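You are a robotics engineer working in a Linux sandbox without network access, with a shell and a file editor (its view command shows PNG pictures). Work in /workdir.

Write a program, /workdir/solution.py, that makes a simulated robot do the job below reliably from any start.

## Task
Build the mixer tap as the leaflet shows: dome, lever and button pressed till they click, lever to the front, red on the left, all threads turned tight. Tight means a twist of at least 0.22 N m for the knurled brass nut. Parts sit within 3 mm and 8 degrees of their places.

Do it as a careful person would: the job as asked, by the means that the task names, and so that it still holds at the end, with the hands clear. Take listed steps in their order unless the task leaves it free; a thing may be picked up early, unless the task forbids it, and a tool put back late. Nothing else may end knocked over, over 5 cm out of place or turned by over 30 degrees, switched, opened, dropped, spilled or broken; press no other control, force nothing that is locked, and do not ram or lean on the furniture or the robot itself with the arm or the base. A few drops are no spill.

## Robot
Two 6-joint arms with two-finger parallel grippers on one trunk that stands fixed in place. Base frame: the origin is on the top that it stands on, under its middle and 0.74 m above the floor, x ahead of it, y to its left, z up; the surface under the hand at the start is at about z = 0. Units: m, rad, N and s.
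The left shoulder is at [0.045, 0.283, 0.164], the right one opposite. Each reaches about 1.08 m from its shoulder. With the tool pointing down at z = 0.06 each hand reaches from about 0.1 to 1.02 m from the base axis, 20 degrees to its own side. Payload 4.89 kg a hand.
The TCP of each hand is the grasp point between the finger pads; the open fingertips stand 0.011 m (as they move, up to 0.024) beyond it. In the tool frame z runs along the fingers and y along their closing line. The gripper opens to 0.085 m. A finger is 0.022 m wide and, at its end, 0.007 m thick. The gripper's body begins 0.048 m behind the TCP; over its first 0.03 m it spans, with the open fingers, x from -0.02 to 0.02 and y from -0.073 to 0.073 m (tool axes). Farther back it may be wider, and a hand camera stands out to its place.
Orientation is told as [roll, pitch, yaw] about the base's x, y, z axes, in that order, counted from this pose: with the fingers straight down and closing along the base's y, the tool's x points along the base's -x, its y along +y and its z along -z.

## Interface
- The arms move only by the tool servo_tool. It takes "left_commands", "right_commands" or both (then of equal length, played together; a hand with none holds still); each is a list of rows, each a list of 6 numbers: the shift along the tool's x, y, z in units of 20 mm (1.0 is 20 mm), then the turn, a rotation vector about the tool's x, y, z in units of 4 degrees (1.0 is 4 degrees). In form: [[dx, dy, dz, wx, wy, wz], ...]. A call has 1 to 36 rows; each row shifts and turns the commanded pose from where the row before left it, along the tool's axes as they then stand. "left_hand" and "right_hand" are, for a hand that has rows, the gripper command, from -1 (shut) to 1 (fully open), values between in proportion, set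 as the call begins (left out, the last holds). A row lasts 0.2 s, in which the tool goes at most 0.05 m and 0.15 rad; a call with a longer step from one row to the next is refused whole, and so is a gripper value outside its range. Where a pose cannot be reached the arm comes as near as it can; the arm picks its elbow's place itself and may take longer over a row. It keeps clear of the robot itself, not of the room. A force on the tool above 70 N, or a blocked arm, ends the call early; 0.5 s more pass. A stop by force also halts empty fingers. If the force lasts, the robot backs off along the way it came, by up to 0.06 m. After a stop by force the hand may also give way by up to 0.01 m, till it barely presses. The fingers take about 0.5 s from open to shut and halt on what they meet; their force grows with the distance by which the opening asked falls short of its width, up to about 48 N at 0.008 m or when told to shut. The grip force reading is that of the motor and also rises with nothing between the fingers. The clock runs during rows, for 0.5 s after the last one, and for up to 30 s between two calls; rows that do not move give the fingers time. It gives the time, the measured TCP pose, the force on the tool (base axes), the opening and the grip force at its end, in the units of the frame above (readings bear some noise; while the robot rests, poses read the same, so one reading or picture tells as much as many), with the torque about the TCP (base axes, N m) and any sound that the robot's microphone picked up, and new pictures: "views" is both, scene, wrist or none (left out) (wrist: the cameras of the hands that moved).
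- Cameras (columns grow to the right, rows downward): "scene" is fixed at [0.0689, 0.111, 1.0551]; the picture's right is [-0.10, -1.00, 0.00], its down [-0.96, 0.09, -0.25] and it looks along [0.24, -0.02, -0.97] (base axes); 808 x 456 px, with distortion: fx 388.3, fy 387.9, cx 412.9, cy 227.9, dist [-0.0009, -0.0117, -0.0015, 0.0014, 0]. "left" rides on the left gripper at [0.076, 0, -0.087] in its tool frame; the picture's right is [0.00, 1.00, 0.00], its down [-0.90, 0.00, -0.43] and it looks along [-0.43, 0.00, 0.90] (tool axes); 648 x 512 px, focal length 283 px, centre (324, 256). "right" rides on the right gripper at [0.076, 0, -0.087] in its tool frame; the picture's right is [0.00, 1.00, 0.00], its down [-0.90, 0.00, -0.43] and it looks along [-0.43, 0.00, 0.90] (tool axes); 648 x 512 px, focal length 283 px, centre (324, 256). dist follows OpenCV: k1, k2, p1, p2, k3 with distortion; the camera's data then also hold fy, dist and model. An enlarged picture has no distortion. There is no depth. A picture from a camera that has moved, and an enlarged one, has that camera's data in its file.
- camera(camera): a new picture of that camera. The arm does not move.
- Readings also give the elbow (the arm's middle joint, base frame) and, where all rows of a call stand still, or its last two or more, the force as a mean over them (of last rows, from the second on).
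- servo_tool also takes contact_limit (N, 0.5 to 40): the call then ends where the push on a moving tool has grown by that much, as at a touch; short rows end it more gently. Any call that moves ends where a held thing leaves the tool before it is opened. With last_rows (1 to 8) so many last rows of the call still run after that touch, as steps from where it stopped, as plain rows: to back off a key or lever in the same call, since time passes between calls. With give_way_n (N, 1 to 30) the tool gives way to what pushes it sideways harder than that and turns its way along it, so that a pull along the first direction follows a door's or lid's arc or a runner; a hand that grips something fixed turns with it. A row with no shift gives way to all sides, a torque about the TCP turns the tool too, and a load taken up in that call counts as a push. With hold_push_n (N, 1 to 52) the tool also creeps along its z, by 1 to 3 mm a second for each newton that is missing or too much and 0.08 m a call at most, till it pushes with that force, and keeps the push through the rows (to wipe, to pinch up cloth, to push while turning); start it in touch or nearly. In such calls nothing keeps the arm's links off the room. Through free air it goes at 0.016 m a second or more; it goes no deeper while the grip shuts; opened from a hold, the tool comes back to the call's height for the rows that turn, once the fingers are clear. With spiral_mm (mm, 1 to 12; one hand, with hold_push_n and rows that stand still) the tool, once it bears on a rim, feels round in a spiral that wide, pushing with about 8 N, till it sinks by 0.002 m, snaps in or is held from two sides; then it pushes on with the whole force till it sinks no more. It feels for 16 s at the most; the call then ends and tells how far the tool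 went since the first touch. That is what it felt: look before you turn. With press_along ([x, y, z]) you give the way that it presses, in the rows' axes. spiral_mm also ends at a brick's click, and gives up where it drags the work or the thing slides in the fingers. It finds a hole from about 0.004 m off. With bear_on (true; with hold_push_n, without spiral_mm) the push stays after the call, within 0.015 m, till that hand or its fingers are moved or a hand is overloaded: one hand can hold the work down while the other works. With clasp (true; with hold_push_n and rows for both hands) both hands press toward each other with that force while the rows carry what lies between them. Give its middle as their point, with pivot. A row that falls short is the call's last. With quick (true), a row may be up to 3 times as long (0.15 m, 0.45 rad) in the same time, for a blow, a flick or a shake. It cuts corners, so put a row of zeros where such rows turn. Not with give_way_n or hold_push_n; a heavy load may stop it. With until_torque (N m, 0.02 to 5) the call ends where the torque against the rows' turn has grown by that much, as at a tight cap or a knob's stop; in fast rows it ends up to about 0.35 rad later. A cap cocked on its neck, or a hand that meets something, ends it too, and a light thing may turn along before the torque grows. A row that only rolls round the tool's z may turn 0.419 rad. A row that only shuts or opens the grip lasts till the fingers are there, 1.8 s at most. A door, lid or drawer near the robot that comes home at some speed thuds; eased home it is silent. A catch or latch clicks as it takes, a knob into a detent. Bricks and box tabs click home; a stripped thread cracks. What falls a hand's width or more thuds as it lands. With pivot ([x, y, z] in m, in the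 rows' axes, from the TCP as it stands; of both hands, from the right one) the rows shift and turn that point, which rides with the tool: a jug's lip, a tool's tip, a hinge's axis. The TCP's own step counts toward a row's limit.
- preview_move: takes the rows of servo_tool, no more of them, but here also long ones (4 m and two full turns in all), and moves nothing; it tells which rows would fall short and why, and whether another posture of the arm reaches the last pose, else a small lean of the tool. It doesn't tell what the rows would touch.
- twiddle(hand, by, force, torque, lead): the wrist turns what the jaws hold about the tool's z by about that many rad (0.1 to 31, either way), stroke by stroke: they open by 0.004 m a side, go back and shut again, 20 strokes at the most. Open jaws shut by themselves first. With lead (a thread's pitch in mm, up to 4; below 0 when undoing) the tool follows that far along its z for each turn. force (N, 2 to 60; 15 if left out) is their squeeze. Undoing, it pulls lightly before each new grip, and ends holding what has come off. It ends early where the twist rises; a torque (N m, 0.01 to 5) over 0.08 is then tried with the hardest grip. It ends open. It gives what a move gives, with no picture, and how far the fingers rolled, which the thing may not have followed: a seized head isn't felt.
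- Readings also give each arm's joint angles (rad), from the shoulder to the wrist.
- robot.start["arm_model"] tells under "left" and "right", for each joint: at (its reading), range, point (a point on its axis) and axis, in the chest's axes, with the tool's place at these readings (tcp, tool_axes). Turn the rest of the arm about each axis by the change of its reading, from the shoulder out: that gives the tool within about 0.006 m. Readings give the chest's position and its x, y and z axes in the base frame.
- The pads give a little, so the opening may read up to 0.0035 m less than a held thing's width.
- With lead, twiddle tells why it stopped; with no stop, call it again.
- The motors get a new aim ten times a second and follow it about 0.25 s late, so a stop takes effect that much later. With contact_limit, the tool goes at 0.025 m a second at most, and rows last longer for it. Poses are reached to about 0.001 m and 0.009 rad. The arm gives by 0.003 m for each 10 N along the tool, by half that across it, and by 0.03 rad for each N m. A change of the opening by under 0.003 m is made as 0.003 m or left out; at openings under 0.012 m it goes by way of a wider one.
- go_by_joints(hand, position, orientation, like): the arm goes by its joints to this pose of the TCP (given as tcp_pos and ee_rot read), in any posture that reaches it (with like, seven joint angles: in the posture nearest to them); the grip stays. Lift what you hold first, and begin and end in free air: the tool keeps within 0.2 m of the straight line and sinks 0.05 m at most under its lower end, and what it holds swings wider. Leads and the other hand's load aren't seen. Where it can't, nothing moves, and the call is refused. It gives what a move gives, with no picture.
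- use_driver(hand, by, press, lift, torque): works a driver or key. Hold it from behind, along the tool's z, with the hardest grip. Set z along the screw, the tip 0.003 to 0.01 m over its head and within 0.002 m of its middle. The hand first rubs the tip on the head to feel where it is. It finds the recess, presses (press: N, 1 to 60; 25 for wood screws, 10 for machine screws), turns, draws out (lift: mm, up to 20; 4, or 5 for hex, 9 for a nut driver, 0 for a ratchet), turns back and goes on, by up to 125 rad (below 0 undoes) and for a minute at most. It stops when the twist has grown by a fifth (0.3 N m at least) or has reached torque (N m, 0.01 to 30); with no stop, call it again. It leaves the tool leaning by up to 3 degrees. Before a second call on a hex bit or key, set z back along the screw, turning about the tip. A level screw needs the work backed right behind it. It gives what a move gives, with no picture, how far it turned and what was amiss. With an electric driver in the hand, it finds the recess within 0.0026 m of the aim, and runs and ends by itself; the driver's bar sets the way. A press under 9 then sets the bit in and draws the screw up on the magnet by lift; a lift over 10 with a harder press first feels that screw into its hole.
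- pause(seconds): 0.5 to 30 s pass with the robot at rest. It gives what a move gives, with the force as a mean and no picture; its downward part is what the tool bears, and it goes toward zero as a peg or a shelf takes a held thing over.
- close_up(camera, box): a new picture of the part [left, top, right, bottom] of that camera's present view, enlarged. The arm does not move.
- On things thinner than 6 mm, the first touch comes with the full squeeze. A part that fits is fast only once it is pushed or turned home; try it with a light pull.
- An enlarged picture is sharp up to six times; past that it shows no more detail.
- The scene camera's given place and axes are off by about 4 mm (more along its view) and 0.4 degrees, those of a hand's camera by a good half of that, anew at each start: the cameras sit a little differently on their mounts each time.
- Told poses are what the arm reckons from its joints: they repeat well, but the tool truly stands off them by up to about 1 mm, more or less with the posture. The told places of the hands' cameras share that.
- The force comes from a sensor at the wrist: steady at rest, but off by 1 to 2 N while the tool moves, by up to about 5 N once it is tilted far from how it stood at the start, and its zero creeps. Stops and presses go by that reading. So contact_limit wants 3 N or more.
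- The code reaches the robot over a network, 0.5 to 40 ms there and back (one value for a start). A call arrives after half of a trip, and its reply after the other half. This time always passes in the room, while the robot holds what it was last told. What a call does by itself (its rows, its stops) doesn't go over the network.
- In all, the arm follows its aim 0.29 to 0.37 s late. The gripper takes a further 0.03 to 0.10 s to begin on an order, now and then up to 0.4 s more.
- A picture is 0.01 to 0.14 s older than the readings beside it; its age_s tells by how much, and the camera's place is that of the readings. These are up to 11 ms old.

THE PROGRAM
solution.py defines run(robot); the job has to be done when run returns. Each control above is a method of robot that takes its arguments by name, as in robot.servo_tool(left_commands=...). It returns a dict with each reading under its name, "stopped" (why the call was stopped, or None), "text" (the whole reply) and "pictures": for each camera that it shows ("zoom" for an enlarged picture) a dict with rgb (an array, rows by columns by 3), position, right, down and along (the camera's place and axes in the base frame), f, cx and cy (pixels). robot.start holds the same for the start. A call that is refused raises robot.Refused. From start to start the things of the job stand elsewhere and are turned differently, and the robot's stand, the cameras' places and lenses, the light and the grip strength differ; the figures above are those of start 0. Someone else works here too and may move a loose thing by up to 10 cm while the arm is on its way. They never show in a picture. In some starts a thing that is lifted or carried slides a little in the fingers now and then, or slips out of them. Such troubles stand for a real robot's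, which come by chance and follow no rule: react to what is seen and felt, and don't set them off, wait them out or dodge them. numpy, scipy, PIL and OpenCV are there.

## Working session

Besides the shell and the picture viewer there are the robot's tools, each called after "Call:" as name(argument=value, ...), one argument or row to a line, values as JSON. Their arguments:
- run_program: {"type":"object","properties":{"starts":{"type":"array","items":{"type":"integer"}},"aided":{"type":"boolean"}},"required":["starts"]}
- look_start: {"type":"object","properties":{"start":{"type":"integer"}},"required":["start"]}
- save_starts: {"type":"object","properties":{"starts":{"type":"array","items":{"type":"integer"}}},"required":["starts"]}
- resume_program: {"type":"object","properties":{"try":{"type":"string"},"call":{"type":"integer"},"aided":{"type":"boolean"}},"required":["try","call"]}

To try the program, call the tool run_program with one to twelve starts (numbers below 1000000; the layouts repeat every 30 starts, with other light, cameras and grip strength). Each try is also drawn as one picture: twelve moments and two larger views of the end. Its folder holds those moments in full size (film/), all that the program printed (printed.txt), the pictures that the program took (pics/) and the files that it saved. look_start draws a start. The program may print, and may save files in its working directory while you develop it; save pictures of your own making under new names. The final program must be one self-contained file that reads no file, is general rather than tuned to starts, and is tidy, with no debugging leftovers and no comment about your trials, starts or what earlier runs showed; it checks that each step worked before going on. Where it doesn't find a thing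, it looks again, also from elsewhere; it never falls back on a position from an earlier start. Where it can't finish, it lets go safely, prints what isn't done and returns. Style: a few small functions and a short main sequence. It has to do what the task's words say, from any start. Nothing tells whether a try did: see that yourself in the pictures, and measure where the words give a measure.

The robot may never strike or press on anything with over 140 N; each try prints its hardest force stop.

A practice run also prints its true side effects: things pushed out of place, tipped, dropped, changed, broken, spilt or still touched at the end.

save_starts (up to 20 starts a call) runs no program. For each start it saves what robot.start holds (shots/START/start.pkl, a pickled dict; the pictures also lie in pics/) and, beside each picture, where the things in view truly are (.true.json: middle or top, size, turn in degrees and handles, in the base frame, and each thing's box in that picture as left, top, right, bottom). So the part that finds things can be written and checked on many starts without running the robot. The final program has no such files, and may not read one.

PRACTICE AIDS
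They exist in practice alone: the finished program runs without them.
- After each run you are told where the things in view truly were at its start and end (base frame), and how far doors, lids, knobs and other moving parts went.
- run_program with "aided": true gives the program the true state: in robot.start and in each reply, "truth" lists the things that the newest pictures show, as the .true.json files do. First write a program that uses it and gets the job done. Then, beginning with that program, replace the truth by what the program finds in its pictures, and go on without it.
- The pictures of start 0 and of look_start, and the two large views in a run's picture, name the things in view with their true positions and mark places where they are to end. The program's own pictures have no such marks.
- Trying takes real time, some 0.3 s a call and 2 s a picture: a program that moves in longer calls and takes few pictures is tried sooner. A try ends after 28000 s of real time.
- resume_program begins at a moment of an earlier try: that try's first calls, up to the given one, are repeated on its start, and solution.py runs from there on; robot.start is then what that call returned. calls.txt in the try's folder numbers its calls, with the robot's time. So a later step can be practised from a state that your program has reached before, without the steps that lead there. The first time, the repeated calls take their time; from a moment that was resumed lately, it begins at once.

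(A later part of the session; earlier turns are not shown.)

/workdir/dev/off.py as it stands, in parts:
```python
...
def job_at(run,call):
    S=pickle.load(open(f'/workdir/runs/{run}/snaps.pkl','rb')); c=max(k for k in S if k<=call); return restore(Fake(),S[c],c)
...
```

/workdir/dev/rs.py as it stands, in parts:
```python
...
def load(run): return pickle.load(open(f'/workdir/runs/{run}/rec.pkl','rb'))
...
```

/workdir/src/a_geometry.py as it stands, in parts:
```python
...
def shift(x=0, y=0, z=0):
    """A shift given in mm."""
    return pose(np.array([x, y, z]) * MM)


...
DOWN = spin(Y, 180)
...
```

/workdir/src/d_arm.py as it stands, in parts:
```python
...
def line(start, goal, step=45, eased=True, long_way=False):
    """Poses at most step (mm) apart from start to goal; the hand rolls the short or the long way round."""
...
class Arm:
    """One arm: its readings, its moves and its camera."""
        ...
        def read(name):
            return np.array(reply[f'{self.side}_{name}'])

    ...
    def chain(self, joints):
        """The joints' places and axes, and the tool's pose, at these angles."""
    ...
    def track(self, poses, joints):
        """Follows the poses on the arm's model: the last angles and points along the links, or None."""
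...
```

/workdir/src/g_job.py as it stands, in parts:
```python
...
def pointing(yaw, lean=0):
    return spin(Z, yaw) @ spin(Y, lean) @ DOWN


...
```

```bash
cd /workdir; cat src/g_job.py; cat dev/addon.py dev/mk.sh dev/sum.sh
```

```text
# ---------------------------------------------------------------- the job

def pointing(yaw, lean=0):
    return spin(Z, yaw) @ spin(Y, lean) @ DOWN


class Job:
    def __init__(self, robot):
        self.robot, self.arms = robot, (Arm(robot, 'left'), Arm(robot, 'right'))
        self.bench = Bench(board=shift(340), leaflet=shift(490))
        self.built, self.fast, self.surveys = [], set(), 0

    # ------------------------------------------------ getting about

    def other(self, arm):
        return self.arms[arm is self.arms[0]]

    def space(self, arm, but=None):
        other = self.other(arm)
        return Space(self.bench, but, [(hand_shape(other.opening), other.tool)])

    def route(self, arm, goal, width=None):
        load = load_of(arm.part, arm.held) if arm.part else None
        return self.space(arm, but=arm.part).route(arm, arm.aim, arm.joints, goal, max(width or 0, arm.opening), load)

    def travel(self, arm, goal, width=None):
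        route = self.route(arm, goal, width)
        if not route:
            raise Trouble(f'no clear way for the {arm.side} arm')
        arm.go(route[0], width)

    def park(self, arm):
        goal = shift(450, 420 * arm.sign, 350) @ DOWN
        if apart(arm.tool, goal) > 0.01:
            self.travel(arm, goal)

    # ------------------------------------------------ looking

    def overview(self, arm, again):
        """An overhead view from this arm's side; each time again from a different place."""
        x, y, z, yaw, lean = ((360, 110, 400, 0, 12), (420, 220, 380, -25, 15), (300, 60, 380, 15, 0))[again % 3]
        self.park(self.other(arm))
        self.travel(arm, shift(x, y * arm.sign, z) @ pointing(yaw * arm.sign, lean), width=85)
        whole = self.robot.camera(camera=arm.side)['pictures'][arm.side]
        height, width = whole['rgb'].shape[:2]
        tiles = [arm.zoom(width * x, height * y, width * (x + 0.36), height * (y + 0.52))
                 for x in (0, 0.32, 0.64) for y in (0, 0.48)]
        return [arm.view(picture) for picture in (whole, *tiles)]

    def find_bench(self):
        """Finds the board and the leaflet behind it."""
        for again, arm in enumerate(self.arms * 3):
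            self.park(self.other(arm))
            self.travel(arm, shift(360 + 20 * again, 80 * arm.sign, 420) @ pointing(0, 8 - 3 * again), width=85)
            views = [arm.view(self.robot.camera(camera=arm.side)['pictures'][arm.side])]
            board, quality = best(fit(BOARD, shift(340), views, (130, 150, 0, 0, 12), effort=k) for k in (2, 3))
            leaflet, seen = best(fit(LEAFLET, board @ shift(150), views, (45, 170, 0, 0, 12), effort=k) for k in (2, 3))
            if min(quality, seen) > SEEN:
                self.bench = Bench(board, leaflet)
                return
        raise Trouble('the board and the leaflet were not found')

    def calibrate(self, arm):
        """Finds how the camera sits on the hand, from several looks at the column's top; gives where that is."""
        top, tools, seen = apply(self.bench.board, (0, 0, 0.129)), [], []
        self.park(self.other(arm))
        for yaw, lean, at in ((100, -25, (0, 0, 85)), (40, 0, (30, 0, 50)), (0, 22, (30, 25, 100)),
                              (-60, -25, (0, -20, 85)), (-120, 0, (0, 0, 70))):
            self.travel(arm, pose(top) @ pointing((yaw - 30) * arm.sign, lean) @ inv(shift(*at)), width=85)
            view = arm.view(arm.picture(top[None], border=32))
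            T, quality = fit(COLUMN, self.bench.board, [view], (7, 7, 5, 0.3, 0), effort=2)
            if quality > SEEN:
                tools.append(arm.tool @ arm.mount)
                seen.append(apply(inv(view.camera) @ T, (0, 0, 0.129)))
        if len(seen) < 3:
            raise Trouble(f'the {arm.side} camera does not show the column')

        def errors(x):
            misses = [(apply(inv(T @ pose(x[:3], turn(x[3:6]))), x[6:]) - p) / (0.25, 0.25, 0.5) for T, p in zip(tools, seen)]
            return np.r_[np.ravel(misses), x[:3] / 2.5, x[3:6] / 4, (x[8] - 0.129) / 0.7] / MM

        x = least_squares(errors, np.r_[np.zeros(6), top], x_scale=MM, loss='soft_l1', f_scale=2).x
        arm.mount = arm.mount @ pose(x[:3], turn(x[3:6]))
        return x[6:] - (0, 0, 0.129)

    def set_up(self):
        self.find_bench()
        self.bench.board[:3, 3] = np.mean([self.calibrate(arm) for arm in self.arms], axis=0)
        self.bench.places = {part: self.bench.board @ shift(*part.home) for part in PARTS}
        self.survey()

    def survey(self):
        """Checks where the parts not yet built are, and searches for those that aren't where they were."""
        arms = sorted(self.arms, key=lambda arm: abs(arm.tool[1, 3]))
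        views = [overhead(self.overview(arm, self.surveys)) for arm in arms]
        self.surveys += 1
        loose, places = [p for p in PARTS if p not in self.built and not self.holder(p)], self.bench.places
        for part in [p for p in loose if p in places]:
            T, quality = fit(part.shape, places[part], views, (2, 2, 1, 1, 2 * part.keyed), self.bench.things(but=part))
            if quality < SEEN:
                del places[part]
        for part in [p for p in loose if p not in places]:
            T, quality = search(part, self.bench, views)
            if quality > 0.7 * SEEN:
                places[part] = T

    def views_of(self, arm, shape, T, border=8, tool=None):
        """Enlarged views of a thing at T: of its hub and, if it is long, of all of it."""
        hub = shape.cloud[shape.cloud[:, 0] > -0.03]
        return [arm.view(arm.picture(apply(T, points), border), tool)
                for points in ([hub] if len(hub) == len(shape.cloud) else [hub, shape.cloud])]

    def look(self, arm, part):
        """Measures a part from where the hand is; forgets its place if it is not there."""
        T, others = self.bench.places.pop(part), self.bench.things()
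        for border, reach, tilt in ((8, 4, 4), (30, 15, 15), (8, 4, 4)):
            views = self.views_of(arm, part.shape, T, border)
            found, quality = fit_part(part, T, views, (reach, reach, reach * 0.7, tilt, tilt * part.keyed), others,
                                      effort=1 + 2 * (reach > 4))
            if quality > SEEN and reach == 4:
                self.bench.places[part] = found
                return found
            T = found if reach > 4 else T
        raise Trouble('it is not where it was')

    def look_in_hand(self, arm):
        """Measures how the part sits in the fingers."""
        views = self.views_of(arm, arm.part.shape, arm.tool @ arm.held, border=10, tool=np.eye(4))
        held, quality = best(fit_part(arm.part, arm.held, views, spread, effort=effort) for spread, effort in (
            ((1.5, 0.7, 1.5, 2, 3 * arm.part.keyed), 1), ((6, 0.7, 6, 14, 12 * arm.part.keyed), 3)))
        if quality > 0.7 * SEEN:
            arm.held = held

    # ------------------------------------------------ picking up

    def holder(self, part):
        return next((arm for arm in self.arms if arm.part is part), None)

    def pick_up(self, part):
        """Takes the part with the handiest grasp there is; one that it can be built with, if that can be had."""
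        T, space = self.bench.places[part], Space(self.bench, but=part)
        options = [(awkwardness(arm, T @ variants[0].tool) + variants[0].cost + 100 * (not variants[0].for_building)
                    + 10 * apart(arm.tool, T), arm, variants)
                   for variants in grasps(part) if angle((T @ variants[0].tool)[:3, 2], -Z) < 50 for arm in self.arms]
        for cost, arm, variants in sorted(options, key=lambda option: option[0]):
            grasp = next((g for g in variants if cost < np.inf and can_take(space, part, T, g)), None)
            if not grasp or not grasp.for_building and not self.second_grasps(part, inv(grasp.tool), grasp.width):
                continue
            way = self.approach(arm, part, T, grasp)
            if way:
                arm.go(way, grasp.opening)
                self.take(arm, part, grasp)
                arm.withdraw(35)
                return
        del self.bench.places[part]
        raise Trouble('no hand can get at it')

    def approach(self, arm, part, T, grasp):
        """The way to a grasp's standoff, if the arm can get there, take the part and bring it to the tap."""
        tool, held = T @ grasp.tool, inv(grasp.tool)
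        route = self.route(arm, tool @ STANDOFF, grasp.opening)
        if not route:
            return None
        space, lifted = Space(self.bench, but=part), shift(z=35) @ tool
        onward = line(tool @ STANDOFF, tool) + line(tool, lifted)
        joints = space.reach(arm, onward, route[1])
        if joints is not None and grasp.for_building:
            goal = shift(z=part.entry - part.seat + 25) @ seat_tools(arm, part, self.bench.board, held)[0]
            _, joints = space.route(arm, lifted, joints, goal, grasp.width, load_of(part, held)) or (None, None)
        if joints is None:
            return None
        if not self.holder(part):
            self.park(self.other(arm))
        return route[0] if arm.can_follow(route[0] + onward) else None

    def take(self, arm, part, grasp):
        """From the standoff: looks, moves in and shuts the fingers."""
        T = self.look(arm, part)
        tool = T @ grasp.tool
        if apart(arm.tool, tool @ STANDOFF) > 0.02 or self.space(arm, but=part).blocks(tool, grasp.width, 0.5):
            raise Trouble('it lies differently than it seemed')
        arm.go(line(arm.aim, tool @ shift(z=-35)))
        if arm.feel(tool, limit=8) and apart(arm.tool, tool) > 1.5 * MM:
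            arm.go(line(arm.aim, tool @ STANDOFF))
            del self.bench.places[part]
            raise Trouble('the fingers met something on the way in')
        arm.grip(0)
        if abs(arm.opening - grasp.width + 1) > 3.5:
            arm.grip(grasp.opening)
            arm.go(line(arm.aim, tool @ STANDOFF))
            raise Trouble('the fingers missed it')
        arm.part, arm.width, arm.held = part, grasp.width, inv(arm.tool) @ self.bench.places.pop(part)

    # ------------------------------------------------ passing it from hand to hand

    def second_grasps(self, part, held, width):
        """The grasps for building that leave room for a hand that holds the part so."""
        hand = apply(inv(held), hand_shape(width + 8).cloud)
        chosen = (next((g for g in variants if fits_round(part, g)
                        and not any(hand_hits(hand, g.tool @ shift(z=-back), g.opening, 3) for back in (0, 25, 50))), None)
                  for variants in grasps(part) if variants[0].for_building and variants[0].cost < 7)
        return [grasp for grasp in chosen if grasp]

    def meetings(self, giver, grasps_):
        """Poses of the giving hand, with the grasp for the other one, the handiest first."""
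        taker, options = self.other(giver), []
        for at, side, lean, roll in itertools.product(((0, 0, 260), (-60, 0, 330)), (0, 30, -30), (15, 45, 70, 90),
                                                      range(0, 360, 30)):
            tool = spin(Z, side) @ spin(X, -lean * giver.sign) @ pointing(roll)
            tool = pose(self.bench.board[:3, 3]) @ shift(*at) @ pose(-apply(tool, giver.held[:3, 3])) @ tool
            for grasp in grasps_:
                second = tool @ giver.held @ grasp.tool
                cost = sum(awkwardness(arm, T) ** 2 / 60 + 30 * abs(T[0, 2]) + 150 * max(0, arm.sign * T[1, 2])
                           for arm, T in ((giver, tool), (taker, second)))
                options.append((cost + grasp.cost + 100 * tool[2, 3], tool, grasp))
        return [option[1:] for option in sorted(options, key=lambda option: option[0])[:200]]

    def hand_over(self, giver):
        """The other hand takes the part the right way round."""
        part, taker = giver.part, self.other(giver)
        self.park(taker)
        self.look_in_hand(giver)
        for tool, grasp in self.meetings(giver, self.second_grasps(part, giver.held, giver.width)):
            T, route = tool @ giver.held, self.route(giver, tool)
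            if route and self.route(taker, T @ grasp.tool @ STANDOFF) and giver.can_follow(route[0]):
                giver.go(route[0])
                self.bench.places[part] = giver.tool @ giver.held
                try:
                    way = self.approach(taker, part, self.bench.places[part], grasp)
                    if way:
                        taker.go(way, grasp.opening)
                        self.take(taker, part, grasp)
                        giver.let_go()
                        giver.go(line(giver.aim, giver.aim @ STANDOFF))
                        return
                finally:
                    self.bench.places.pop(part, None)
        raise Trouble('the hands cannot meet')

    # ------------------------------------------------ putting it on

    def mate(self, part):
        """The shape and pose of what a part is aimed at, and the height (m) of its top."""
        mate = next((p for p in PARTS if p.name == part.mate), None)
        if not mate:
            return COLUMN, self.bench.board, [thing for thing in self.bench.things() if thing[0] is not COLUMN]
        yaw = turn_of(inv(self.bench.board) @ self.bench.places[mate])[2] / DEG
        return mate.shape, self.bench.board @ shift(z=mate.seat) @ spin(Z, yaw), self.bench.things(but=mate)

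    def bring_over(self, arm):
        """Carries the part to beside and above the tap, where the camera sees past it to the mate."""
        part = arm.part
        shape, T, _ = self.mate(part)
        rim = apply(T, shape.points[shape.points[:, 2] > shape.points[:, 2].max() - 0.002])
        blinds = (part.shape, arm.held), (hand_shape(arm.opening), np.eye(4))
        self.park(self.other(arm))
        for seated in seat_tools(arm, part, self.bench.board, arm.held):
            tools = [shift(z=part.entry - part.seat + 45) @ seated @ shift(x, y)
                     for x, y in ((-25, 0), (-40, 0), (-25, 30), (-25, -30), (-55, 0), (-40, 45), (-40, -45))]
            for tool in sorted(tools, key=lambda U: round(8 * hidden(apply(inv(U), rim), arm.mount[:3, 3], blinds).mean())):
                route = self.route(arm, tool)
                if route and arm.can_follow(route[0] + line(tool, seated)):
                    return arm.go(route[0])
        raise Trouble('the hand cannot bring it to the tap')

    def aim_at_tap(self, arm):
        """Looks at the held part and at its mate; gives the hand's pose with the part home."""
        part = arm.part
        self.look_in_hand(arm)
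        shape, T, others = self.mate(part)
        T, quality = fit(shape, T, self.views_of(arm, shape, T), (4, 4, 1.5, 0.3, 3 * (part.mate != 'column')),
                         [*others, (part.shape, arm.tool @ arm.held)], effort=2)
        if quality < 0.8 * SEEN:
            raise Trouble(f'the {part.mate} is not to be seen')
        axis = apply(T, (0, 0, shape.cloud[:, 2].max()))[:2]
        if shape is COLUMN:
            self.bench.board[:2, 3] = axis
        seat = pose((*axis, self.bench.board[2, 3]), turn(turn_of(T)[2] * Z)) @ shift(z=part.seat)
        if not part.keyed:
            seat = seat @ spin(Z, turn_of(inv(seat) @ arm.tool @ arm.held)[2] / DEG)
        return seat @ inv(arm.held)

    def put_on(self, arm):
        """Brings the part down on the tap as far as the fingers can take it, and lets go."""
        part = arm.part
        self.bring_over(arm)
        seated = self.aim_at_tap(arm)

        def height():
            return apply(inv(self.bench.board), (arm.tool @ arm.held)[:3, 3])[2] / MM

        def at(z):
            return shift(z=z - part.seat) @ seated

        above = at(part.entry + 25)
        arm.go(line(arm.aim, above) + line(above, at(part.entry + 4), step=15))
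        unloaded = arm.force
        if arm.feel(at(max(part.entry - 5, part.seat)), limit=7, step=1.5) and height() > part.entry - 2:
            arm.push(10, spiral_mm=3)
            if height() > part.entry - 2:
                arm.withdraw(25)
                raise Trouble('it does not go on')
            seated = shift(z=part.seat - height()) @ arm.aim
        space = Space(self.bench, but=part)
        lowest = next(z for z in np.arange(part.seat - 5, part.entry) if not space.blocks(at(max(z, part.seat)), arm.width, 1))
        if lowest < height():
            arm.feel(at(lowest), limit=8 if part.name == 'nut' else 18, step=3)
        arm.ease_off(unloaded)
        self.bench.places[part] = arm.tool @ arm.held
        arm.let_go()
        arm.withdraw(max(30, part.entry - height() + 10))

    # ------------------------------------------------ making it fast

    def inspect(self, arm, part):
        """Looks at a part on the tap; gives how far (mm) it stands above its seat."""
        at = self.bench.board @ shift(z=max(part.seat + part.top[1] / 2, 95))
        self.travel(arm, at @ pointing(-40 * arm.sign, -15) @ shift(z=-105), width=70)
        local, others = inv(self.bench.board) @ self.bench.places.pop(part), self.bench.things()
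        proud = max(local[2, 3] / MM - part.seat, 0)
        seat = self.bench.board @ shift(z=part.seat) @ spin(Z, turn_of(local)[2] / DEG)
        views = self.views_of(arm, part.shape, shift(z=proud / 2) @ seat, border=8 + proud / 2)
        T, quality = best(fit(part.shape, shift(z=z) @ seat, views, (1.5, 1.5, 1.2, 1.5, 4 * part.keyed), others)
                          for z in np.arange(0, proud + 2, 2))
        if quality < SEEN:
            raise Trouble('it does not sit on the tap')
        self.bench.places[part] = T
        return (inv(self.bench.board) @ T)[2, 3] / MM - part.seat

    def upright_over(self, arm, part, height):
        """The pose of a hand pointing straight down with its TCP height (mm) over the part's foot."""
        return pose(self.bench.places[part][:3, 3]) @ shift(z=height) @ pointing(-40 * arm.sign)

    def press(self, arm, part):
        """Presses the part home with the fingertips, no harder than it takes."""
        opening, top = part.top
        touching = self.upright_over(arm, part, top + tip(opening))
        self.travel(arm, shift(z=max(30, 150 - part.seat - top)) @ touching, width=opening)
        arm.go(line(arm.aim, shift(z=5) @ touching))
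        arm.feel(shift(z=-4) @ touching, limit=5, step=2)
        for newtons in (20, 35, 52):
            if not arm.clicked if part.clicks else newtons == 20 or self.proud(arm, part) > 0.7:
                arm.push(newtons, rows=8)
        self.bench.places[part][2, 3] = self.bench.board[2, 3] + (part.seat + self.proud(arm, part)) * MM
        arm.withdraw(max(30, 150 - part.seat - top))
        self.fast.add(part)

    def proud(self, arm, part):
        """How far (mm) the fingertips on a part's top show it to stand above its seat."""
        return (inv(self.bench.board) @ arm.tool)[2, 3] / MM - tip(arm.opening) - part.top[1] - part.seat

    def screw_tight(self, arm, part):
        height, width, depth, _ = part.grips[0]
        tool = self.upright_over(arm, part, height - depth + 2 + tip(width))
        self.travel(arm, shift(z=40) @ tool, width=width + 12)
        arm.feel(tool, limit=8)
        for _ in range(4):
            reply = arm.note(self.robot.twiddle(hand=arm.side, by=12, force=30, torque=0.4, lead=1.5))
            if reply['stopped']:
                break
        arm.withdraw(45)
        if 'twist' not in str(reply['stopped']):
            raise Trouble('it does not come tight')
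        self.fast.add(part)

    def secure(self, part):
        """Checks a part on the tap, and presses or screws it home if it isn't; gives whether it is."""
        arm = min(self.arms, key=lambda arm: apart(arm.tool, self.bench.places[part]))
        self.park(self.other(arm))
        proud = self.inspect(arm, part)
        fast = any(arm.clicked for arm in self.arms) if part.clicks else part in self.fast
        if proud < 2.5 and fast or proud < 1.5 and not part.clicks and part.name != 'nut':
            return True
        (self.screw_tight if part.name == 'nut' else self.press)(arm, part)

    # ------------------------------------------------ one part from wherever it is to its place

    def advance(self, part):
        """Does the next thing that the part needs; gives True once it is home."""
        arm, T = self.holder(part), self.bench.places.get(part)
        if arm:
            from_above = angle(arm.held[:3, 2], -Z) < 45 and abs(arm.width - part.grips[0][1]) < 1
            return self.put_on(arm) if from_above else self.hand_over(arm)
        if T is None:
            return self.survey()
        return self.secure(part) if self.bench.on_tap(part, T) else self.pick_up(part)

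    def build(self, part):
        for arm in self.arms:
            arm.clicked = False
        for _ in range(24):
            try:
                if self.advance(part):
                    return self.built.append(part)
            except Trouble as trouble:
                print(f'{part.name}: {trouble}')
        raise Trouble(f'the {part.name} could not be fitted')

    def finish(self):
        for arm in self.arms:
            self.park(arm)


def run(robot):
    job = Job(robot)
    try:
        job.set_up()
        for part in PARTS:
            job.build(part)
        print('The tap is built.')
    except (Trouble, robot.Refused) as trouble:
        print(f'Stopped: {trouble}. Not done:', ', '.join(part.name for part in PARTS if part not in job.built))
    job.finish()


# ======================= DEV ADD-ON (logging only) =======================
import pickle, time, functools, sys
np.set_printoptions(suppress=True, linewidth=200, precision=2)
LOG = open('log.txt', 'w'); REC = []; STATE = dict(t=0, calls=0, truth={}, pics=0)
def log(*a): print(f"[{STATE['t']:.0f}s c{STATE['calls']}]", *a, file=LOG, flush=True)
def sp(T): return f'{T[:3,3]*1e3} r{turn_of(T)/DEG}'
class Proxy:
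    def __init__(s, r): s.r, s.start, s.Refused = r, r.start, r.Refused
    def __getattr__(s, n):
        f = getattr(s.r, n)
        def g(**kw):
            r = f(**kw); STATE['calls'] += 1; STATE['t'] = r.get('time_s', STATE['t'])
            for t in r.get('truth', []): STATE['truth'][t['name'] + (str(t['centre'][0]) if t['name'] == 'glide ring' else '')] = t
            STATE['last'] = r.get('truth', STATE.get('last', []))
            for p in r.get('pictures', {}).values(): p['call'] = STATE['calls']
            ex = [l for l in r['text'].split('\n') if l and not l.startswith(('left_', 'right_', 'chest', 'time_s', 'left joints', 'right joints', 'head pan'))]
            if n in ('twiddle',) or (n == 'servo_tool' and (ex or 'contact_limit' in kw or 'hold_push_n' in kw)) or (n == 'preview_move' and 'every row' not in r['text']):
                side = kw.get('hand') or ('left' if 'left_commands' in kw else 'right')
                log('   ', n, {k: v for k, v in kw.items() if k in ('contact_limit', 'hold_push_n', 'spiral_mm')}, *([np.array(r[side + '_tcp_pos']) * 1e3, 'F', r[side + '_wrist_force'], 'w', round(r[side + '_opening'] * 1e3, 1)] if side + '_tcp_pos' in r else []), str(ex)[:170])
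            return r
        return g
_View_init = View.__init__
def _vi(s, picture, camera, hand):
    _View_init(s, picture, camera, hand); s.call = picture.get('call')
View.__init__ = _vi
def _name(shape): return next((p.name for p in PARTS if p.shape is shape), None) or {id(BOARD): 'BOARD', id(COLUMN): 'COLUMN', id(LEAFLET): 'LEAFLET', id(HOLDERS): 'HOLDERS'}.get(id(shape), 'hand')
_fit, _fit_part, _search, DEPTH = fit, fit_part, search, [0]
TRUE = {'base ring': 'tap base ring', 'spout': 'tap spout', 'cartridge': 'tap cartridge', 'nut': 'knurled brass nut', 'dome': 'tap dome', 'lever': 'tap lever', 'button': 'hot and cold button'}
def truth_of(name, near):
    c = [t for t in STATE.get('last', []) if t['name'] == TRUE.get(name, 'glide ring' if 'glide' in name else name)]
    if not c: return ''
    t = min(c, key=lambda t: np.linalg.norm(np.array(t['centre']) - near))
    return f"TRUE {np.array(t['centre'])*1e3} yaw {t['yaw']+90:.0f} tilt {t['tilt']}"
def _wrap(f, kind):
    def g(what, guess, views, spread, others=(), effort=1):
        DEPTH[0] += 1
        try: T, q = f(what, guess, views, spread, others, effort)
        finally: DEPTH[0] -= 1
        if DEPTH[0] == 0:
            shape = getattr(what, 'shape', what); name = _name(shape); mid = apply(T, (shape.cloud.min(0) + shape.cloud.max(0)) / 2)
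            inhand = np.allclose(views[0].hand[0][1], np.eye(4))
            D = inv(guess) @ T
            log(f'  fit {name} q={q:.2f}', 'INHAND' if inhand else '', f'd={(T-guess)[:3,3]*1e3} dr={turn_of(D)/DEG}', f'at {T[:3,3]*1e3}' if inhand or name.isupper() else f'mid {mid*1e3} yaw {np.degrees(np.arctan2(T[1,0],T[0,0])):.1f} tilt {angle(T[:3,2],Z):.1f} {truth_of(name, mid)}', 'pics', [v.call for v in views])
            REC.append(dict(name=name, kind=kind, guess=guess, spread=spread, effort=effort, T=T, q=q, others=[(_name(s), U) for s, U in others], views=[dict(call=v.call, camera=v.camera, f=v.f, centre=v.centre, tool=v.hand[0][1], opening=getattr(v.hand[0][0], 'opening', 85)) for v in views], truth=STATE.get('last')))
        return T, q
    return g
fit, fit_part = _wrap(_fit, 'fit'), _wrap(_fit_part, 'fit_part')
def search(part, bench, views):
    DEPTH[0] += 1; t = time.process_time()
    try: T, q = _search(part, bench, views)
    finally: DEPTH[0] -= 1
    mid = apply(T, (part.shape.cloud.min(0) + part.shape.cloud.max(0)) / 2)
    log(f'  search {part.name} q={q:.2f} mid {mid*1e3} yaw {np.degrees(np.arctan2(T[1,0],T[0,0])):.1f} tilt {angle(T[:3,2],Z):.1f}', truth_of(part.name, mid), f'{time.process_time()-t:.1f}s')
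    REC.append(dict(name=part.name, kind='search', T=T, q=q, board=bench.board, leaflet=bench.leaflet, places={p.name: U for p, U in bench.places.items()}, views=[v.call for v in views], truth=dict(STATE['truth'])))
    return T, q
_overhead = overhead
def overhead(views):
    v = _overhead(views); v.call = f'top{views[0].call}'
    cv2.imwrite(v.call + '.png', v.rgb[..., ::-1]); REC.append(dict(kind='top', call=v.call, camera=v.camera, f=v.f, centre=v.centre, tool=v.hand[0][1]))
    return v
_hand_shape = hand_shape
def hand_shape(width, boxes=slice(None)):
    s = _hand_shape(width, boxes); s.opening = width; return s
def _step(name):
    f = getattr(Job, name)
    def g(self, *a, **k):
        log(name, *[getattr(x, 'name', None) or getattr(x, 'side', None) or (f'grasp {sp(x.tool @ DOWN)} open {x.opening} b={x.for_building}' if isinstance(x, Grasp) else '') for x in a])
        try: r = f(self, *a, **k)
        except Trouble as e: log('  TROUBLE in', name, e); raise
        if name == 'calibrate': log('  ->', r * 1e3, 'mount', a[0].mount[:3, 3] * 1e3)
        if name == 'inspect': log('  -> proud', round(r, 2))
        return r
    setattr(Job, name, g)
for _n in ('find_bench', 'calibrate', 'survey', 'pick_up', 'take', 'hand_over', 'put_on', 'inspect', 'press', 'screw_tight', 'finish'): _step(_n)
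_run = run
def run(robot):
    try: (globals().get('dev_run') or _run)(Proxy(robot))
    finally:
        log('cpu', round(time.process_time())); pickle.dump(REC, open('rec.pkl', 'wb'))
_survey = Job.survey
def _limited(self, *a):
    if self.surveys >= 6: raise self.robot.Refused('DEV survey limit')
    return _survey(self, *a)
Job.survey = _limited
SNAPS = {}
def snapshot(job):
    enc = lambda v: ('P', v.name) if isinstance(v, Part) else {enc(k): enc(x) for k, x in v.items()} if isinstance(v, dict) else type(v)(enc(x) for x in v) if isinstance(v, (list, set)) else v
    plain = lambda o, skip: enc({k: v for k, v in vars(o).items() if k not in skip})
    st = {k: v for k, v in job.robot.start.items() if k not in ('pictures', 'truth')}
    st['pictures'] = {s: {k: (v.shape if k == 'rgb' else v) for k, v in job.robot.start['pictures'][s].items()} for s in ('left', 'right')}
    SNAPS[STATE['calls']] = pickle.dumps(dict(start=st, job=plain(job, ('robot', 'arms', 'bench')), bench=plain(job.bench, ()), arms=[plain(a, ('robot', 'lens')) for a in job.arms]))
    pickle.dump(SNAPS, open('snaps.pkl', 'wb'))
def restore(robot, blob, call):
    S = pickle.loads(blob); names = {p.name: p for p in PARTS}
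    dec = lambda v: names[v[1]] if isinstance(v, tuple) and len(v) == 2 and isinstance(v[0], str) and v[0] == 'P' else {dec(k): dec(x) for k, x in v.items()} if isinstance(v, dict) else type(v)(dec(x) for x in v) if isinstance(v, (list, set)) else v
    for p in S['start']['pictures'].values(): p['rgb'] = np.zeros(p['rgb'], np.uint8)
    robot.start = S['start']; STATE['calls'] = call
    job = Job(robot); vars(job).update(dec(S['job'])); vars(job.bench).update(dec(S['bench']))
    for a, s in zip(job.arms, S['arms']): vars(a).update(dec(s))
    return job
for _n in ('advance', 'finish'):
    def _mk(f):
        def g(self, *a):
            snapshot(self); return f(self, *a)
        return g
    setattr(Job, _n, _mk(getattr(Job, _n)))
#!/bin/bash
# mk.sh [extra files...] : dev solution; mk.sh final : the plain one
cd /workdir
if [ "$1" = final ]; then cat src/*.py > solution.py; else cat src/*.py dev/addon.py "$@" > solution.py; fi
python -m py_compile solution.py && wc -l solution.py
#!/bin/bash
# brief log: troubles, contacts
for d in "$@"; do echo "== $d"; grep -v "pics \['top\|fit COLUMN\|fit BOARD\|fit LEAFLET\|INHAND\|calibrate\|mount" /workdir/runs/$d/log.txt | sed -e "s/stopped in row \([0-9]*\) ([a-z]* hand): the force on the tool changed.*/TOUCH\1/; s/servo_tool //; s/'contact_limit'/lim/; s/'hold_push_n'/push/; s/'spiral_mm'/sp/; s/the [a-z]* tool went since the first touch//; s/stopped in row [0-9]* ([a-z]* hand)://; s/  */ /g" | cut -c1-170; done
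```

```bash
cd /workdir; cat dev/rs.py dev/off.py dev/resume.py dev/fk.py dev/eng.py dev/mont.py dev/x_holders.py; ls runs | tail -30; ls runs/023_start6 runs/023_start6/pics | head -50
```

```text
# helpers to replay recorded searches / fits
exec(open('/workdir/dev/eng.py').read())
import os
BYNAME={p.name:p for p in PARTS}
SH={**{p.name:p.shape for p in PARTS},'BOARD':BOARD,'COLUMN':COLUMN,'LEAFLET':LEAFLET,'HOLDERS':HOLDERS}
TRUE = {'base ring': 'tap base ring', 'spout': 'tap spout', 'cartridge': 'tap cartridge', 'nut': 'knurled brass nut', 'dome': 'tap dome', 'lever': 'tap lever', 'button': 'hot and cold button'}
def load(run): return pickle.load(open(f'/workdir/runs/{run}/rec.pkl','rb'))
def topview(run,R,call):
    r=next(r for r in R if r['kind']=='top' and r['call']==call)
    rgb=cv2.imread(f'/workdir/runs/{run}/{call}.png')[...,::-1].copy()
    return View(dict(rgb=rgb,f=r['f'],cx=r['centre'][0]+.5,cy=r['centre'][1]+.5),r['camera'],[(hand_shape(85,slice(9)),r['tool'])])
def bench_of(r):
    b=Bench(r['board'],r['leaflet']); b.places={BYNAME[k]:v for k,v in r['places'].items()}; return b
def mid(shape,T): return apply(T,(shape.cloud.min(0)+shape.cloud.max(0))/2)
def picfile(run,call):
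    import re
    fs=sorted(glob.glob(f'/workdir/runs/{run}/pics/*_zoom.png')+glob.glob(f'/workdir/runs/{run}/pics/*_left.png')+glob.glob(f'/workdir/runs/{run}/pics/*_right.png'),key=lambda f:int(os.path.basename(f).split('_')[0]))
    fs=[f for f in fs if not os.path.basename(f).startswith('000')]
    calls=[int(l.split()[0]) for l in open(f'/workdir/runs/{run}/calls.txt') if l.split()[-1] in('close_up','camera')]
    return fs[calls.index(call)]
def recview(run,R,v):
    if isinstance(v['call'],str): return topview(run,R,v['call'])
    rgb=cv2.imread(picfile(run,v['call']))[...,::-1].copy()
    w=View(dict(rgb=rgb,f=v['f'],cx=v['centre'][0]+.5,cy=v['centre'][1]+.5),v['camera'],[(hand_shape(v['opening'],slice(9)),v['tool'])]); w.call=v['call']; return w
def recfit(run,R,call,k=-1):
    r=[r for r in R if r['kind'] in('fit','fit_part') and any(v['call']==call for v in r['views'])][k]
    return r,[recview(run,R,v) for v in r['views']],[(SH[n],U) for n,U in r['others'] if n in SH]
def showfits(run,calls,out='/tmp/m.png',cols=3,h=420):
    R=load(run); ims=[]
    for c in calls:
        r,vs,o=recfit(run,R,c); v=next(v for v in vs if v.call==c)
        ims.append(label(draw(v,[(SH[r['name']],r['T'])],o),f"{c} {r['name']} {r['q']:.2f}"))
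    mont(ims,out,cols,h)
# offline: the whole program with a fake robot that moves perfectly and sees nothing
import pickle,sys,time,glob,json,os
for f in sorted(glob.glob('/workdir/src/*.py')): exec(open(f).read())
np.set_printoptions(suppress=True,linewidth=200,precision=2)
BYNAME={p.name:p for p in PARTS}
class Fake:
    class Refused(Exception): pass
    def preview_move(self,**k): return dict(text='every row is in reach')
STATE={}
src=open('/workdir/dev/addon.py').read(); exec(src[src.index('def restore'):src.index("for _n in ('advance'")])
def job_at(run,call):
    S=pickle.load(open(f'/workdir/runs/{run}/snaps.pkl','rb')); c=max(k for k in S if k<=call); return restore(Fake(),S[c],c)
def first_snap(run,call):
    return job_at(run,call)
# resume.py RUN CALL [extra.py]: builds solution.py that goes on from the snapshot at (or before) CALL; extra may define dev_go(job)
import pickle,sys,base64,zlib,subprocess
S=pickle.load(open(f'/workdir/runs/{sys.argv[1]}/snaps.pkl','rb')); c=max(k for k in S if k<=int(sys.argv[2]))
open('/tmp/res.py','w').write(f'''
import base64, zlib
def dev_run(robot):
    job = restore(robot, zlib.decompress(base64.b64decode({base64.b64encode(zlib.compress(S[c]))!r})), {c})
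    if 'dev_go' in globals(): return dev_go(job)
    Job.set_up = lambda self: None
    globals()['Job'] = lambda robot: job
    _build = type(job).build
    type(job).build = lambda self, part: None if part in self.built else _build(self, part)
    _run(robot)
''')
subprocess.run(['/workdir/dev/mk.sh',*sys.argv[3:],'/tmp/res.py']); print('resume at call',c)
exec(open('/workdir/dev/eng.py').read())
exec(open('/workdir/src/f_plan.py').read())
class R: pass
def arm_of(n,side):
    r=R(); r.start=pickle.load(open(f'/workdir/shots/{n}/start.pkl','rb')); return Arm(r,side)
import pickle,sys,time,glob,json
for f in sorted(glob.glob('/workdir/src/[a-e]_*.py')): exec(open(f).read())
np.set_printoptions(suppress=True,linewidth=200,precision=2)
def told(p): 
    R=np.array([p['right'],p['down'],p['along']]).T
    return pose(p['position'],Rotation.from_matrix(R).as_matrix())
def draw(view,things,others=(),scale=1,col=(255,0,255)):
    im=cv2.cvtColor(view.rgb,cv2.COLOR_RGB2BGR); im=cv2.resize(im,None,fx=scale,fy=scale,interpolation=cv2.INTER_CUBIC)
    for s,T in things:
        o=Outline(s,T,view,[t for t in things if t[1] is not T]+list(others))
        if not len(o.points): continue
        for u,v in (view.project(apply(T,o.points))+0.5)*scale-0.5: cv2.circle(im,(int(round(u*8)),int(round(v*8))),9,col,-1,cv2.LINE_AA,3)
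    return im
def mont(ims,out,cols,h=None):
    if h: ims=[cv2.resize(im,(int(im.shape[1]*h/im.shape[0]),h),interpolation=cv2.INTER_AREA) for im in ims]
    H=max(i.shape[0] for i in ims); w=max(i.shape[1] for i in ims)
    ims=[np.pad(i,((0,H-i.shape[0]),(0,w-i.shape[1]),(0,0))) for i in ims]
    while len(ims)%cols: ims.append(np.zeros_like(ims[0]))
    cv2.imwrite(out,np.vstack([np.hstack(ims[i:i+cols]) for i in range(0,len(ims),cols)]))
def label(im,t):
    cv2.putText(im,t,(4,22),0,0.7,(0,0,0),4); cv2.putText(im,t,(4,22),0,0.7,(0,255,255),2); return im
def geofit(make,p0,sig,views,Ts,spread,iters=(6,4,3,3),others=lambda j,T:(),own=0.00008):
    p=np.array(p0,float); Ts=list(Ts); O=np.zeros(3)
    for reach in iters:
        S=make(*p); rows=[]; rhs=[]; n=len(views); dS=[]
        for k in range(len(p)):
            q=p.copy(); q[k]+=1e-5; S2=make(*q); dS.append((S2.points-S.points)/1e-5 if S2.points.shape==S.points.shape else 0*S.points)
        idx={tuple(x):i for i,x in enumerate(np.c_[S.points,S.tangents])}
        for j,(v,T) in enumerate(zip(views,Ts)):
            o=Outline(S,T,v,others(j,T)); ii=[idx[tuple(x)] for x in np.c_[o.points,o.tangents]]
            J,off,w=o.equations(T,O,reach); w=np.sqrt(w/0.003)
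            A=np.zeros((len(off),len(p)+6+6*n))
            for k in range(len(p)): A[:,k]=(J[:,:3]*(dS[k][ii]@T[:3,:3].T)).sum(1)
            A[:,len(p):len(p)+6]=J; A[:,len(p)+6+6*j:len(p)+12+6*j]=J
            rows.append(A*w[:,None]); rhs.append(off*w)
        s=np.r_[sig,np.maximum(spread,.001)*np.repeat([MM,DEG],3),([own]*3+[own*10]*3)*n]
        A=np.vstack(rows+[np.diag(1/s)]); b=np.concatenate(rhs+[np.r_[(p0-p)/np.array(sig),np.zeros(6+6*n)]])
        x=np.linalg.lstsq(A,b,rcond=None)[0]; p+=x[:len(p)]
        Ts=[nudged(T,(x[len(p):len(p)+6]+x[len(p)+6+6*j:len(p)+12+6*j])[None],O)[0] for j,T in enumerate(Ts)]
    return p,Ts
import sys,cv2,numpy as np,os
# usage: mont.py out cols height files...
out,cols,h=sys.argv[1],int(sys.argv[2]),int(sys.argv[3])
ims=[]
for f in sys.argv[4:]:
    im=cv2.imread(f); im=cv2.resize(im,(int(im.shape[1]*h/im.shape[0]),h),interpolation=cv2.INTER_AREA)
    cv2.putText(im,os.path.basename(f)[:-4],(4,16),0,0.55,(0,255,255),1); ims.append(im)
w=max(i.shape[1] for i in ims)
ims=[np.pad(i,((0,0),(0,w-i.shape[1]),(0,0))) for i in ims]
while len(ims)%cols: ims.append(np.zeros_like(ims[0]))
cv2.imwrite(out,np.vstack([np.hstack(ims[i:i+cols]) for i in range(0,len(ims),cols)]))
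_finish = Job.finish
def _fin(job):
    _finish(job)
    if len(job.built) < 9: return
    out = []
    for name, at, side in (('base', (-130,135,22), 0), ('g1', (-45,255,25), 0), ('g2', (-135,255,25), 0), ('sp', (67,165,30), 0), ('post', (-82,165,30), 0), ('cart', (-130,-135,22), 1), ('nut', (-35,-150,20), 1), ('dome', (60,-150,20), 1), ('lever', (55,-255,20), 1), ('button', (-130,-245,22), 1), ('cornerL', (-70,80,25), 0), ('cornerR', (70,-80,25), 1)):
        arm = job.arms[side]; P = job.bench.board @ shift(*at); job.park(job.other(arm))
        for yaw, lean in ((0, 15), (-90*arm.sign, -20)):
            try:
                job.travel(arm, P @ pointing(yaw, lean) @ shift(10, 0, -125), width=85)
            except Trouble as e: log(name, e); continue
            v = arm.view(arm.picture(P[None, :3, 3], 45))
            out.append((name, P, dict(call=v.call, camera=v.camera, f=v.f, centre=v.centre, tool=v.hand[0][1], opening=85)))
    pickle.dump((job.bench.board, out), open('holders.pkl', 'wb'))
    _finish(job)
Job.finish = _fin
008_start5
009_start5
010_start5
011_start5
012_start5
013_start5
014_start5
015_start5
016_start5
017_start5
018_start2
019_start2
019_start7
020_start0
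020_start10
021_start0
021_start10
021_start2
022_start2
022_start3
022_start5
022_start7
023_start1
023_start11
023_start2
023_start4
023_start6
023_start7
023_start8
023_start9
runs/023_start6:
calls.txt
film
film.png
log.txt
pics
printed.txt
rec.pkl
snaps.pkl
solution.py
top231.png
top240.png
top248.png
top257.png
top265.png
top27.png
top274.png
top282.png
top291.png
top299.png
top308.png
top36.png

runs/023_start6/pics:
000_left.json
000_left.png
000_right.json
000_right.png
000_scene.json
000_scene.png
003_left.json
003_left.png
006_zoom.json
006_zoom.png
008_zoom.json
008_zoom.png
011_zoom.json
011_zoom.png
014_zoom.json
014_zoom.png
016_zoom.json
016_zoom.png
021_zoom.json
021_zoom.png
023_zoom.json
023_zoom.png
026_zoom.json
026_zoom.png
029_zoom.json
029_zoom.png
```

View /workdir/start0/pics/000_scene.png

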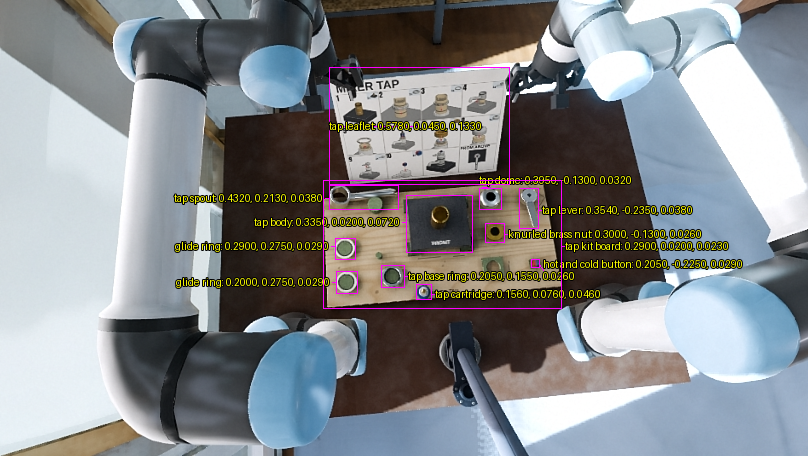

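```bash
cd /workdir; cat > /tmp/a.py <<'E'
exec(open('/workdir/dev/off.py').read())
job=job_at('023_start8',60)
L,R=job.arms
print(job.bench.board[:3,3], L.base, L.model['point'], L.model['axis'], L.model['range'], L.model['at'])
st=pickle.load(open('/workdir/shots/8/start.pkl','rb'))
class Rb: start=st
a=Arm(Rb,'left')
print(a.chain(a.joints)[0])
def el(goal):
    r=a.track(line(a.tool,goal),a.joints)
    if r is None: return None
    P=a.chain(r[0])[0]; return P[:,1].max().round(3), P[3].round(3)
for name,g in [('park',shift(450,420,350)@DOWN),('park2',shift(450,330,350)@DOWN),('park3',shift(420,300,330)@DOWN),('find',shift(360,80,420)@pointing(0,8)),('ov0',shift(360,110,400)@pointing(0,12)),('ov1',shift(420,220,380)@pointing(-25,15)),('ov2',shift(300,60,380)@pointing(15,0))]:
    print(name,el(g))
for n in range(30):
    st=pickle.load(open(f'/workdir/shots/{n}/start.pkl','rb'))
    t=json.load(open(glob.glob(f'/workdir/shots/{n}/pics/*scene.true.json')[0]))
    t=t if isinstance(t,list) else t['things']
    b=[x for x in t if x['name']=='tap kit board'][0]
    print(n,b['centre'][:2],b['yaw'],st['left_elbow'],st['left_tcp_pos'],st['right_tcp_pos'], [ (x['centre'][:2],x['yaw']) for x in t if 'leaflet' in x['name']])
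E
python /tmp/a.py; dev/sum.sh 023_start8 | head -40
```

```text
[ 0.29 -0.03  0.  ] [0.06 0.42 0.16] [[0.06 0.42 0.  ]
 [0.   0.29 0.  ]
 [0.   0.29 0.  ]
 [0.16 0.37 0.41]
 [0.52 0.21 0.43]
 [0.47 0.09 0.43]
 [0.56 0.05 0.33]] [[ 0.    0.   -1.  ]
 [ 0.41  0.91  0.  ]
 [ 0.    0.    0.  ]
 [ 0.41  0.91  0.  ]
 [-0.41 -0.91  0.  ]
 [ 0.91 -0.41  0.  ]
 [-0.    0.    1.  ]] [[-2.97  2.97]
 [-1.66  1.95]
 [ 0.    0.  ]
 [ 0.03  2.86]
 [-1.15  4.76]
 [-2.97  2.97]
 [-3.05  3.05]] [0.42 0.27 0.   1.24 1.52 1.57 0.42]
[[0.06 0.42 0.16]
 [0.   0.29 0.16]
 [0.   0.29 0.16]
 [0.16 0.37 0.57]
 [0.52 0.21 0.59]
 [0.47 0.09 0.59]
 [0.56 0.05 0.5 ]]
park (np.float64(0.505), array([-0.06,  0.37,  0.57]))
park2 (np.float64(0.445), array([-0.05,  0.4 ,  0.57]))
park3 (np.float64(0.423), array([-0.08,  0.41,  0.57]))
find (np.float64(0.426), array([0.04, 0.43, 0.59]))
ov0 (np.float64(0.429), array([0.02, 0.43, 0.59]))
ov1 (np.float64(0.42), array([0.03, 0.42, 0.59]))
ov2 (np.float64(0.463), array([-0.01,  0.46,  0.58]))
0 [0.29, 0.02] -90.0 [0.0361, 0.4149, 0.5881] [0.5085, 0.237, 0.3987] [0.5271, -0.1918, 0.3159] [([0.578, 0.045], -90.0)]
1 [0.34, 0.07] -90.0 [0.057, 0.4128, 0.5889] [0.5207, 0.2106, 0.3053] [0.5054, -0.2438, 0.3104] [([0.639, -0.008], -91.0)]
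2 [0.34, 0.02] -90.0 [0.0309, 0.4161, 0.588] [0.507, 0.2399, 0.3224] [0.6276, -0.2994, 0.3028] [([0.645, -0.065], -95.0)]
3 [0.34, 0.02] -90.0 [0.0561, 0.414, 0.5891] [0.4622, 0.1099, 0.3735] [0.467, -0.3102, 0.3505] [([0.632, -0.074], -96.0)]
== 023_start8
[0s c0] find_bench
[62s c24] survey
[80s c42] search cartridge q=0.85 mid [ 94.67 -163.54 44.7 ] yaw -157.9 tilt 0.6 TRUE [ 95. -162. 46.] yaw 203 tilt 0 5.9s
[80s c42] pick_up base ring
[92s c44] {} [162.6 90.8 400.5] F [-0.2, -0.1, 0.2] w 70.5 ['the left forearm leant on something, up to 45 N', 'hardest press of base, trunk or arm so far: 33 N', 'stops 
[92s c44] TROUBLE in pick_up the left arm did not get there ( the arm was blocked (forearm on something outside); the commanded pose is now the measured one)
[92s c44] pick_up base ring
[94s c46] {} [156.1 99.6 399.8] F [-0.2, 0.1, -0.2] w 70.5 ['the left forearm leant on something, up to 34 N', 'hardest press of base, trunk or arm so far: 33 N', 'stops 
[94s c46] TROUBLE in pick_up the left arm did not get there ( the arm was blocked (forearm on something outside); the commanded pose is now the measured one)
[94s c46] pick_up base ring
[95s c48] {} [155.7 100.8 398.6] F [0.6, -0.1, -0.1] w 70.5 ['the left forearm leant on something, up to 91 N', 'hardest press of base, trunk or arm so far: 85 N', 'stops
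[95s c48] TROUBLE in pick_up the left arm did not get there ( the arm was blocked (forearm on something outside); the commanded pose is now the measured one)
[95s c48] pick_up base ring
[97s c50] {} [156.7 101.2 398.7] F [-0.2, -0.1, 0.1] w 70.5 ['the left forearm leant on something, up to 63 N', 'hardest press of base, trunk or arm so far: 85 N', 'stops
[97s c50] TROUBLE in pick_up the left arm did not get there ( the arm was blocked (forearm on something outside); the commanded pose is now the measured one)
[97s c50] pick_up base ring
[98s c52] {} [156.5 101.2 398. ] F [-0.2, 0.0, 0.0] w 70.5 ['the left forearm leant on something, up to 69 N', 'hardest press of base, trunk or arm so far: 85 N', 'stops 
[98s c52] TROUBLE in pick_up the left arm did not get there ( the arm was blocked (forearm on something outside); the commanded pose is now the measured one)
[98s c52] pick_up base ring
[99s c54] {} [155.8 101.7 397.3] F [-0.2, -0.1, 0.2] w 70.5 ['the left forearm leant on something, up to 68 N', 'hardest press of base, trunk or arm so far: 85 N', 'stops
[99s c54] TROUBLE in pick_up the left arm did not get there ( the arm was blocked (forearm on something outside); the commanded pose is now the measured one)
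[99s c54] pick_up base ring
[101s c56] {} [155.8 101.6 397.1] F [-0.2, -0.1, 0.1] w 70.5 ['the left forearm leant on something, up to 55 N', 'hardest press of base, trunk or arm so far: 85 N', 'stop
[101s c56] TROUBLE in pick_up the left arm did not get there ( the arm was blocked (forearm on something outside); the commanded pose is now the measured one)
[101s c56] pick_up base ring
[102s c58] {} [156.1 101.7 396.5] F [-0.6, 0.0, 0.2] w 70.5 ['the left forearm leant on something, up to 64 N', 'hardest press of base, trunk or arm so far: 85 N', 'stops
[102s c58] TROUBLE in pick_up the left arm did not get there ( the arm was blocked (forearm on something outside); the commanded pose is now the measured one)
[102s c58] pick_up base ring
[104s c60] {} [159.3 89.8 396. ] F [-0.1, 0.5, 0.3] w 70.5 ['the left forearm leant on something, up to 69 N', 'hardest press of base, trunk or arm so far: 85 N', 'stops 
[104s c60] TROUBLE in pick_up the left arm did not get there ( the arm was blocked (forearm on something outside); the commanded pose is now the measured one)
[104s c60] pick_up base ring
[106s c62] {} [158.6 87. 395.5] F [-0.5, 0.0, -0.1] w 70.5 ['the left forearm leant on something, up to 61 N', 'hardest press of base, trunk or arm so far: 85 N', 'stops 
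[106s c62] TROUBLE in pick_up the left arm did not get there ( the arm was blocked (forearm on something outside); the commanded pose is now the measured one)
[106s c62] pick_up base ring
[108s c64] {} [155.6 98.5 394.6] F [-0.2, -0.1, 0.0] w 70.5 ['the left forearm leant on something, up to 39 N', 'hardest press of base, trunk or arm so far: 85 N', 'stops
[108s c64] TROUBLE in pick_up the left arm did not get there ( the arm was blocked (forearm on something outside); the commanded pose is now the measured one)
[108s c64] pick_up base ring
[109s c66] {} [155.4 99.6 392.7] F [0.1, -0.2, 0.5] w 70.5 ['the left forearm leant on something, up to 71 N', 'hardest press of base, trunk or arm so far: 85 N', 'stops 
[109s c66] TROUBLE in pick_up the left arm did not get there ( the arm was blocked (forearm on something outside); the commanded pose is now the measured one)Traceback (most recent call last):
  File "/tmp/a.py", line 19, in <module>
    b=[x for x in t if x['name']=='tap kit board'][0]
      ~~~~~~~~~~~~~~~~~~~~~~~~~~~~~~~~~~~~~~~~~~~~^^^
IndexError: list index out of range
```

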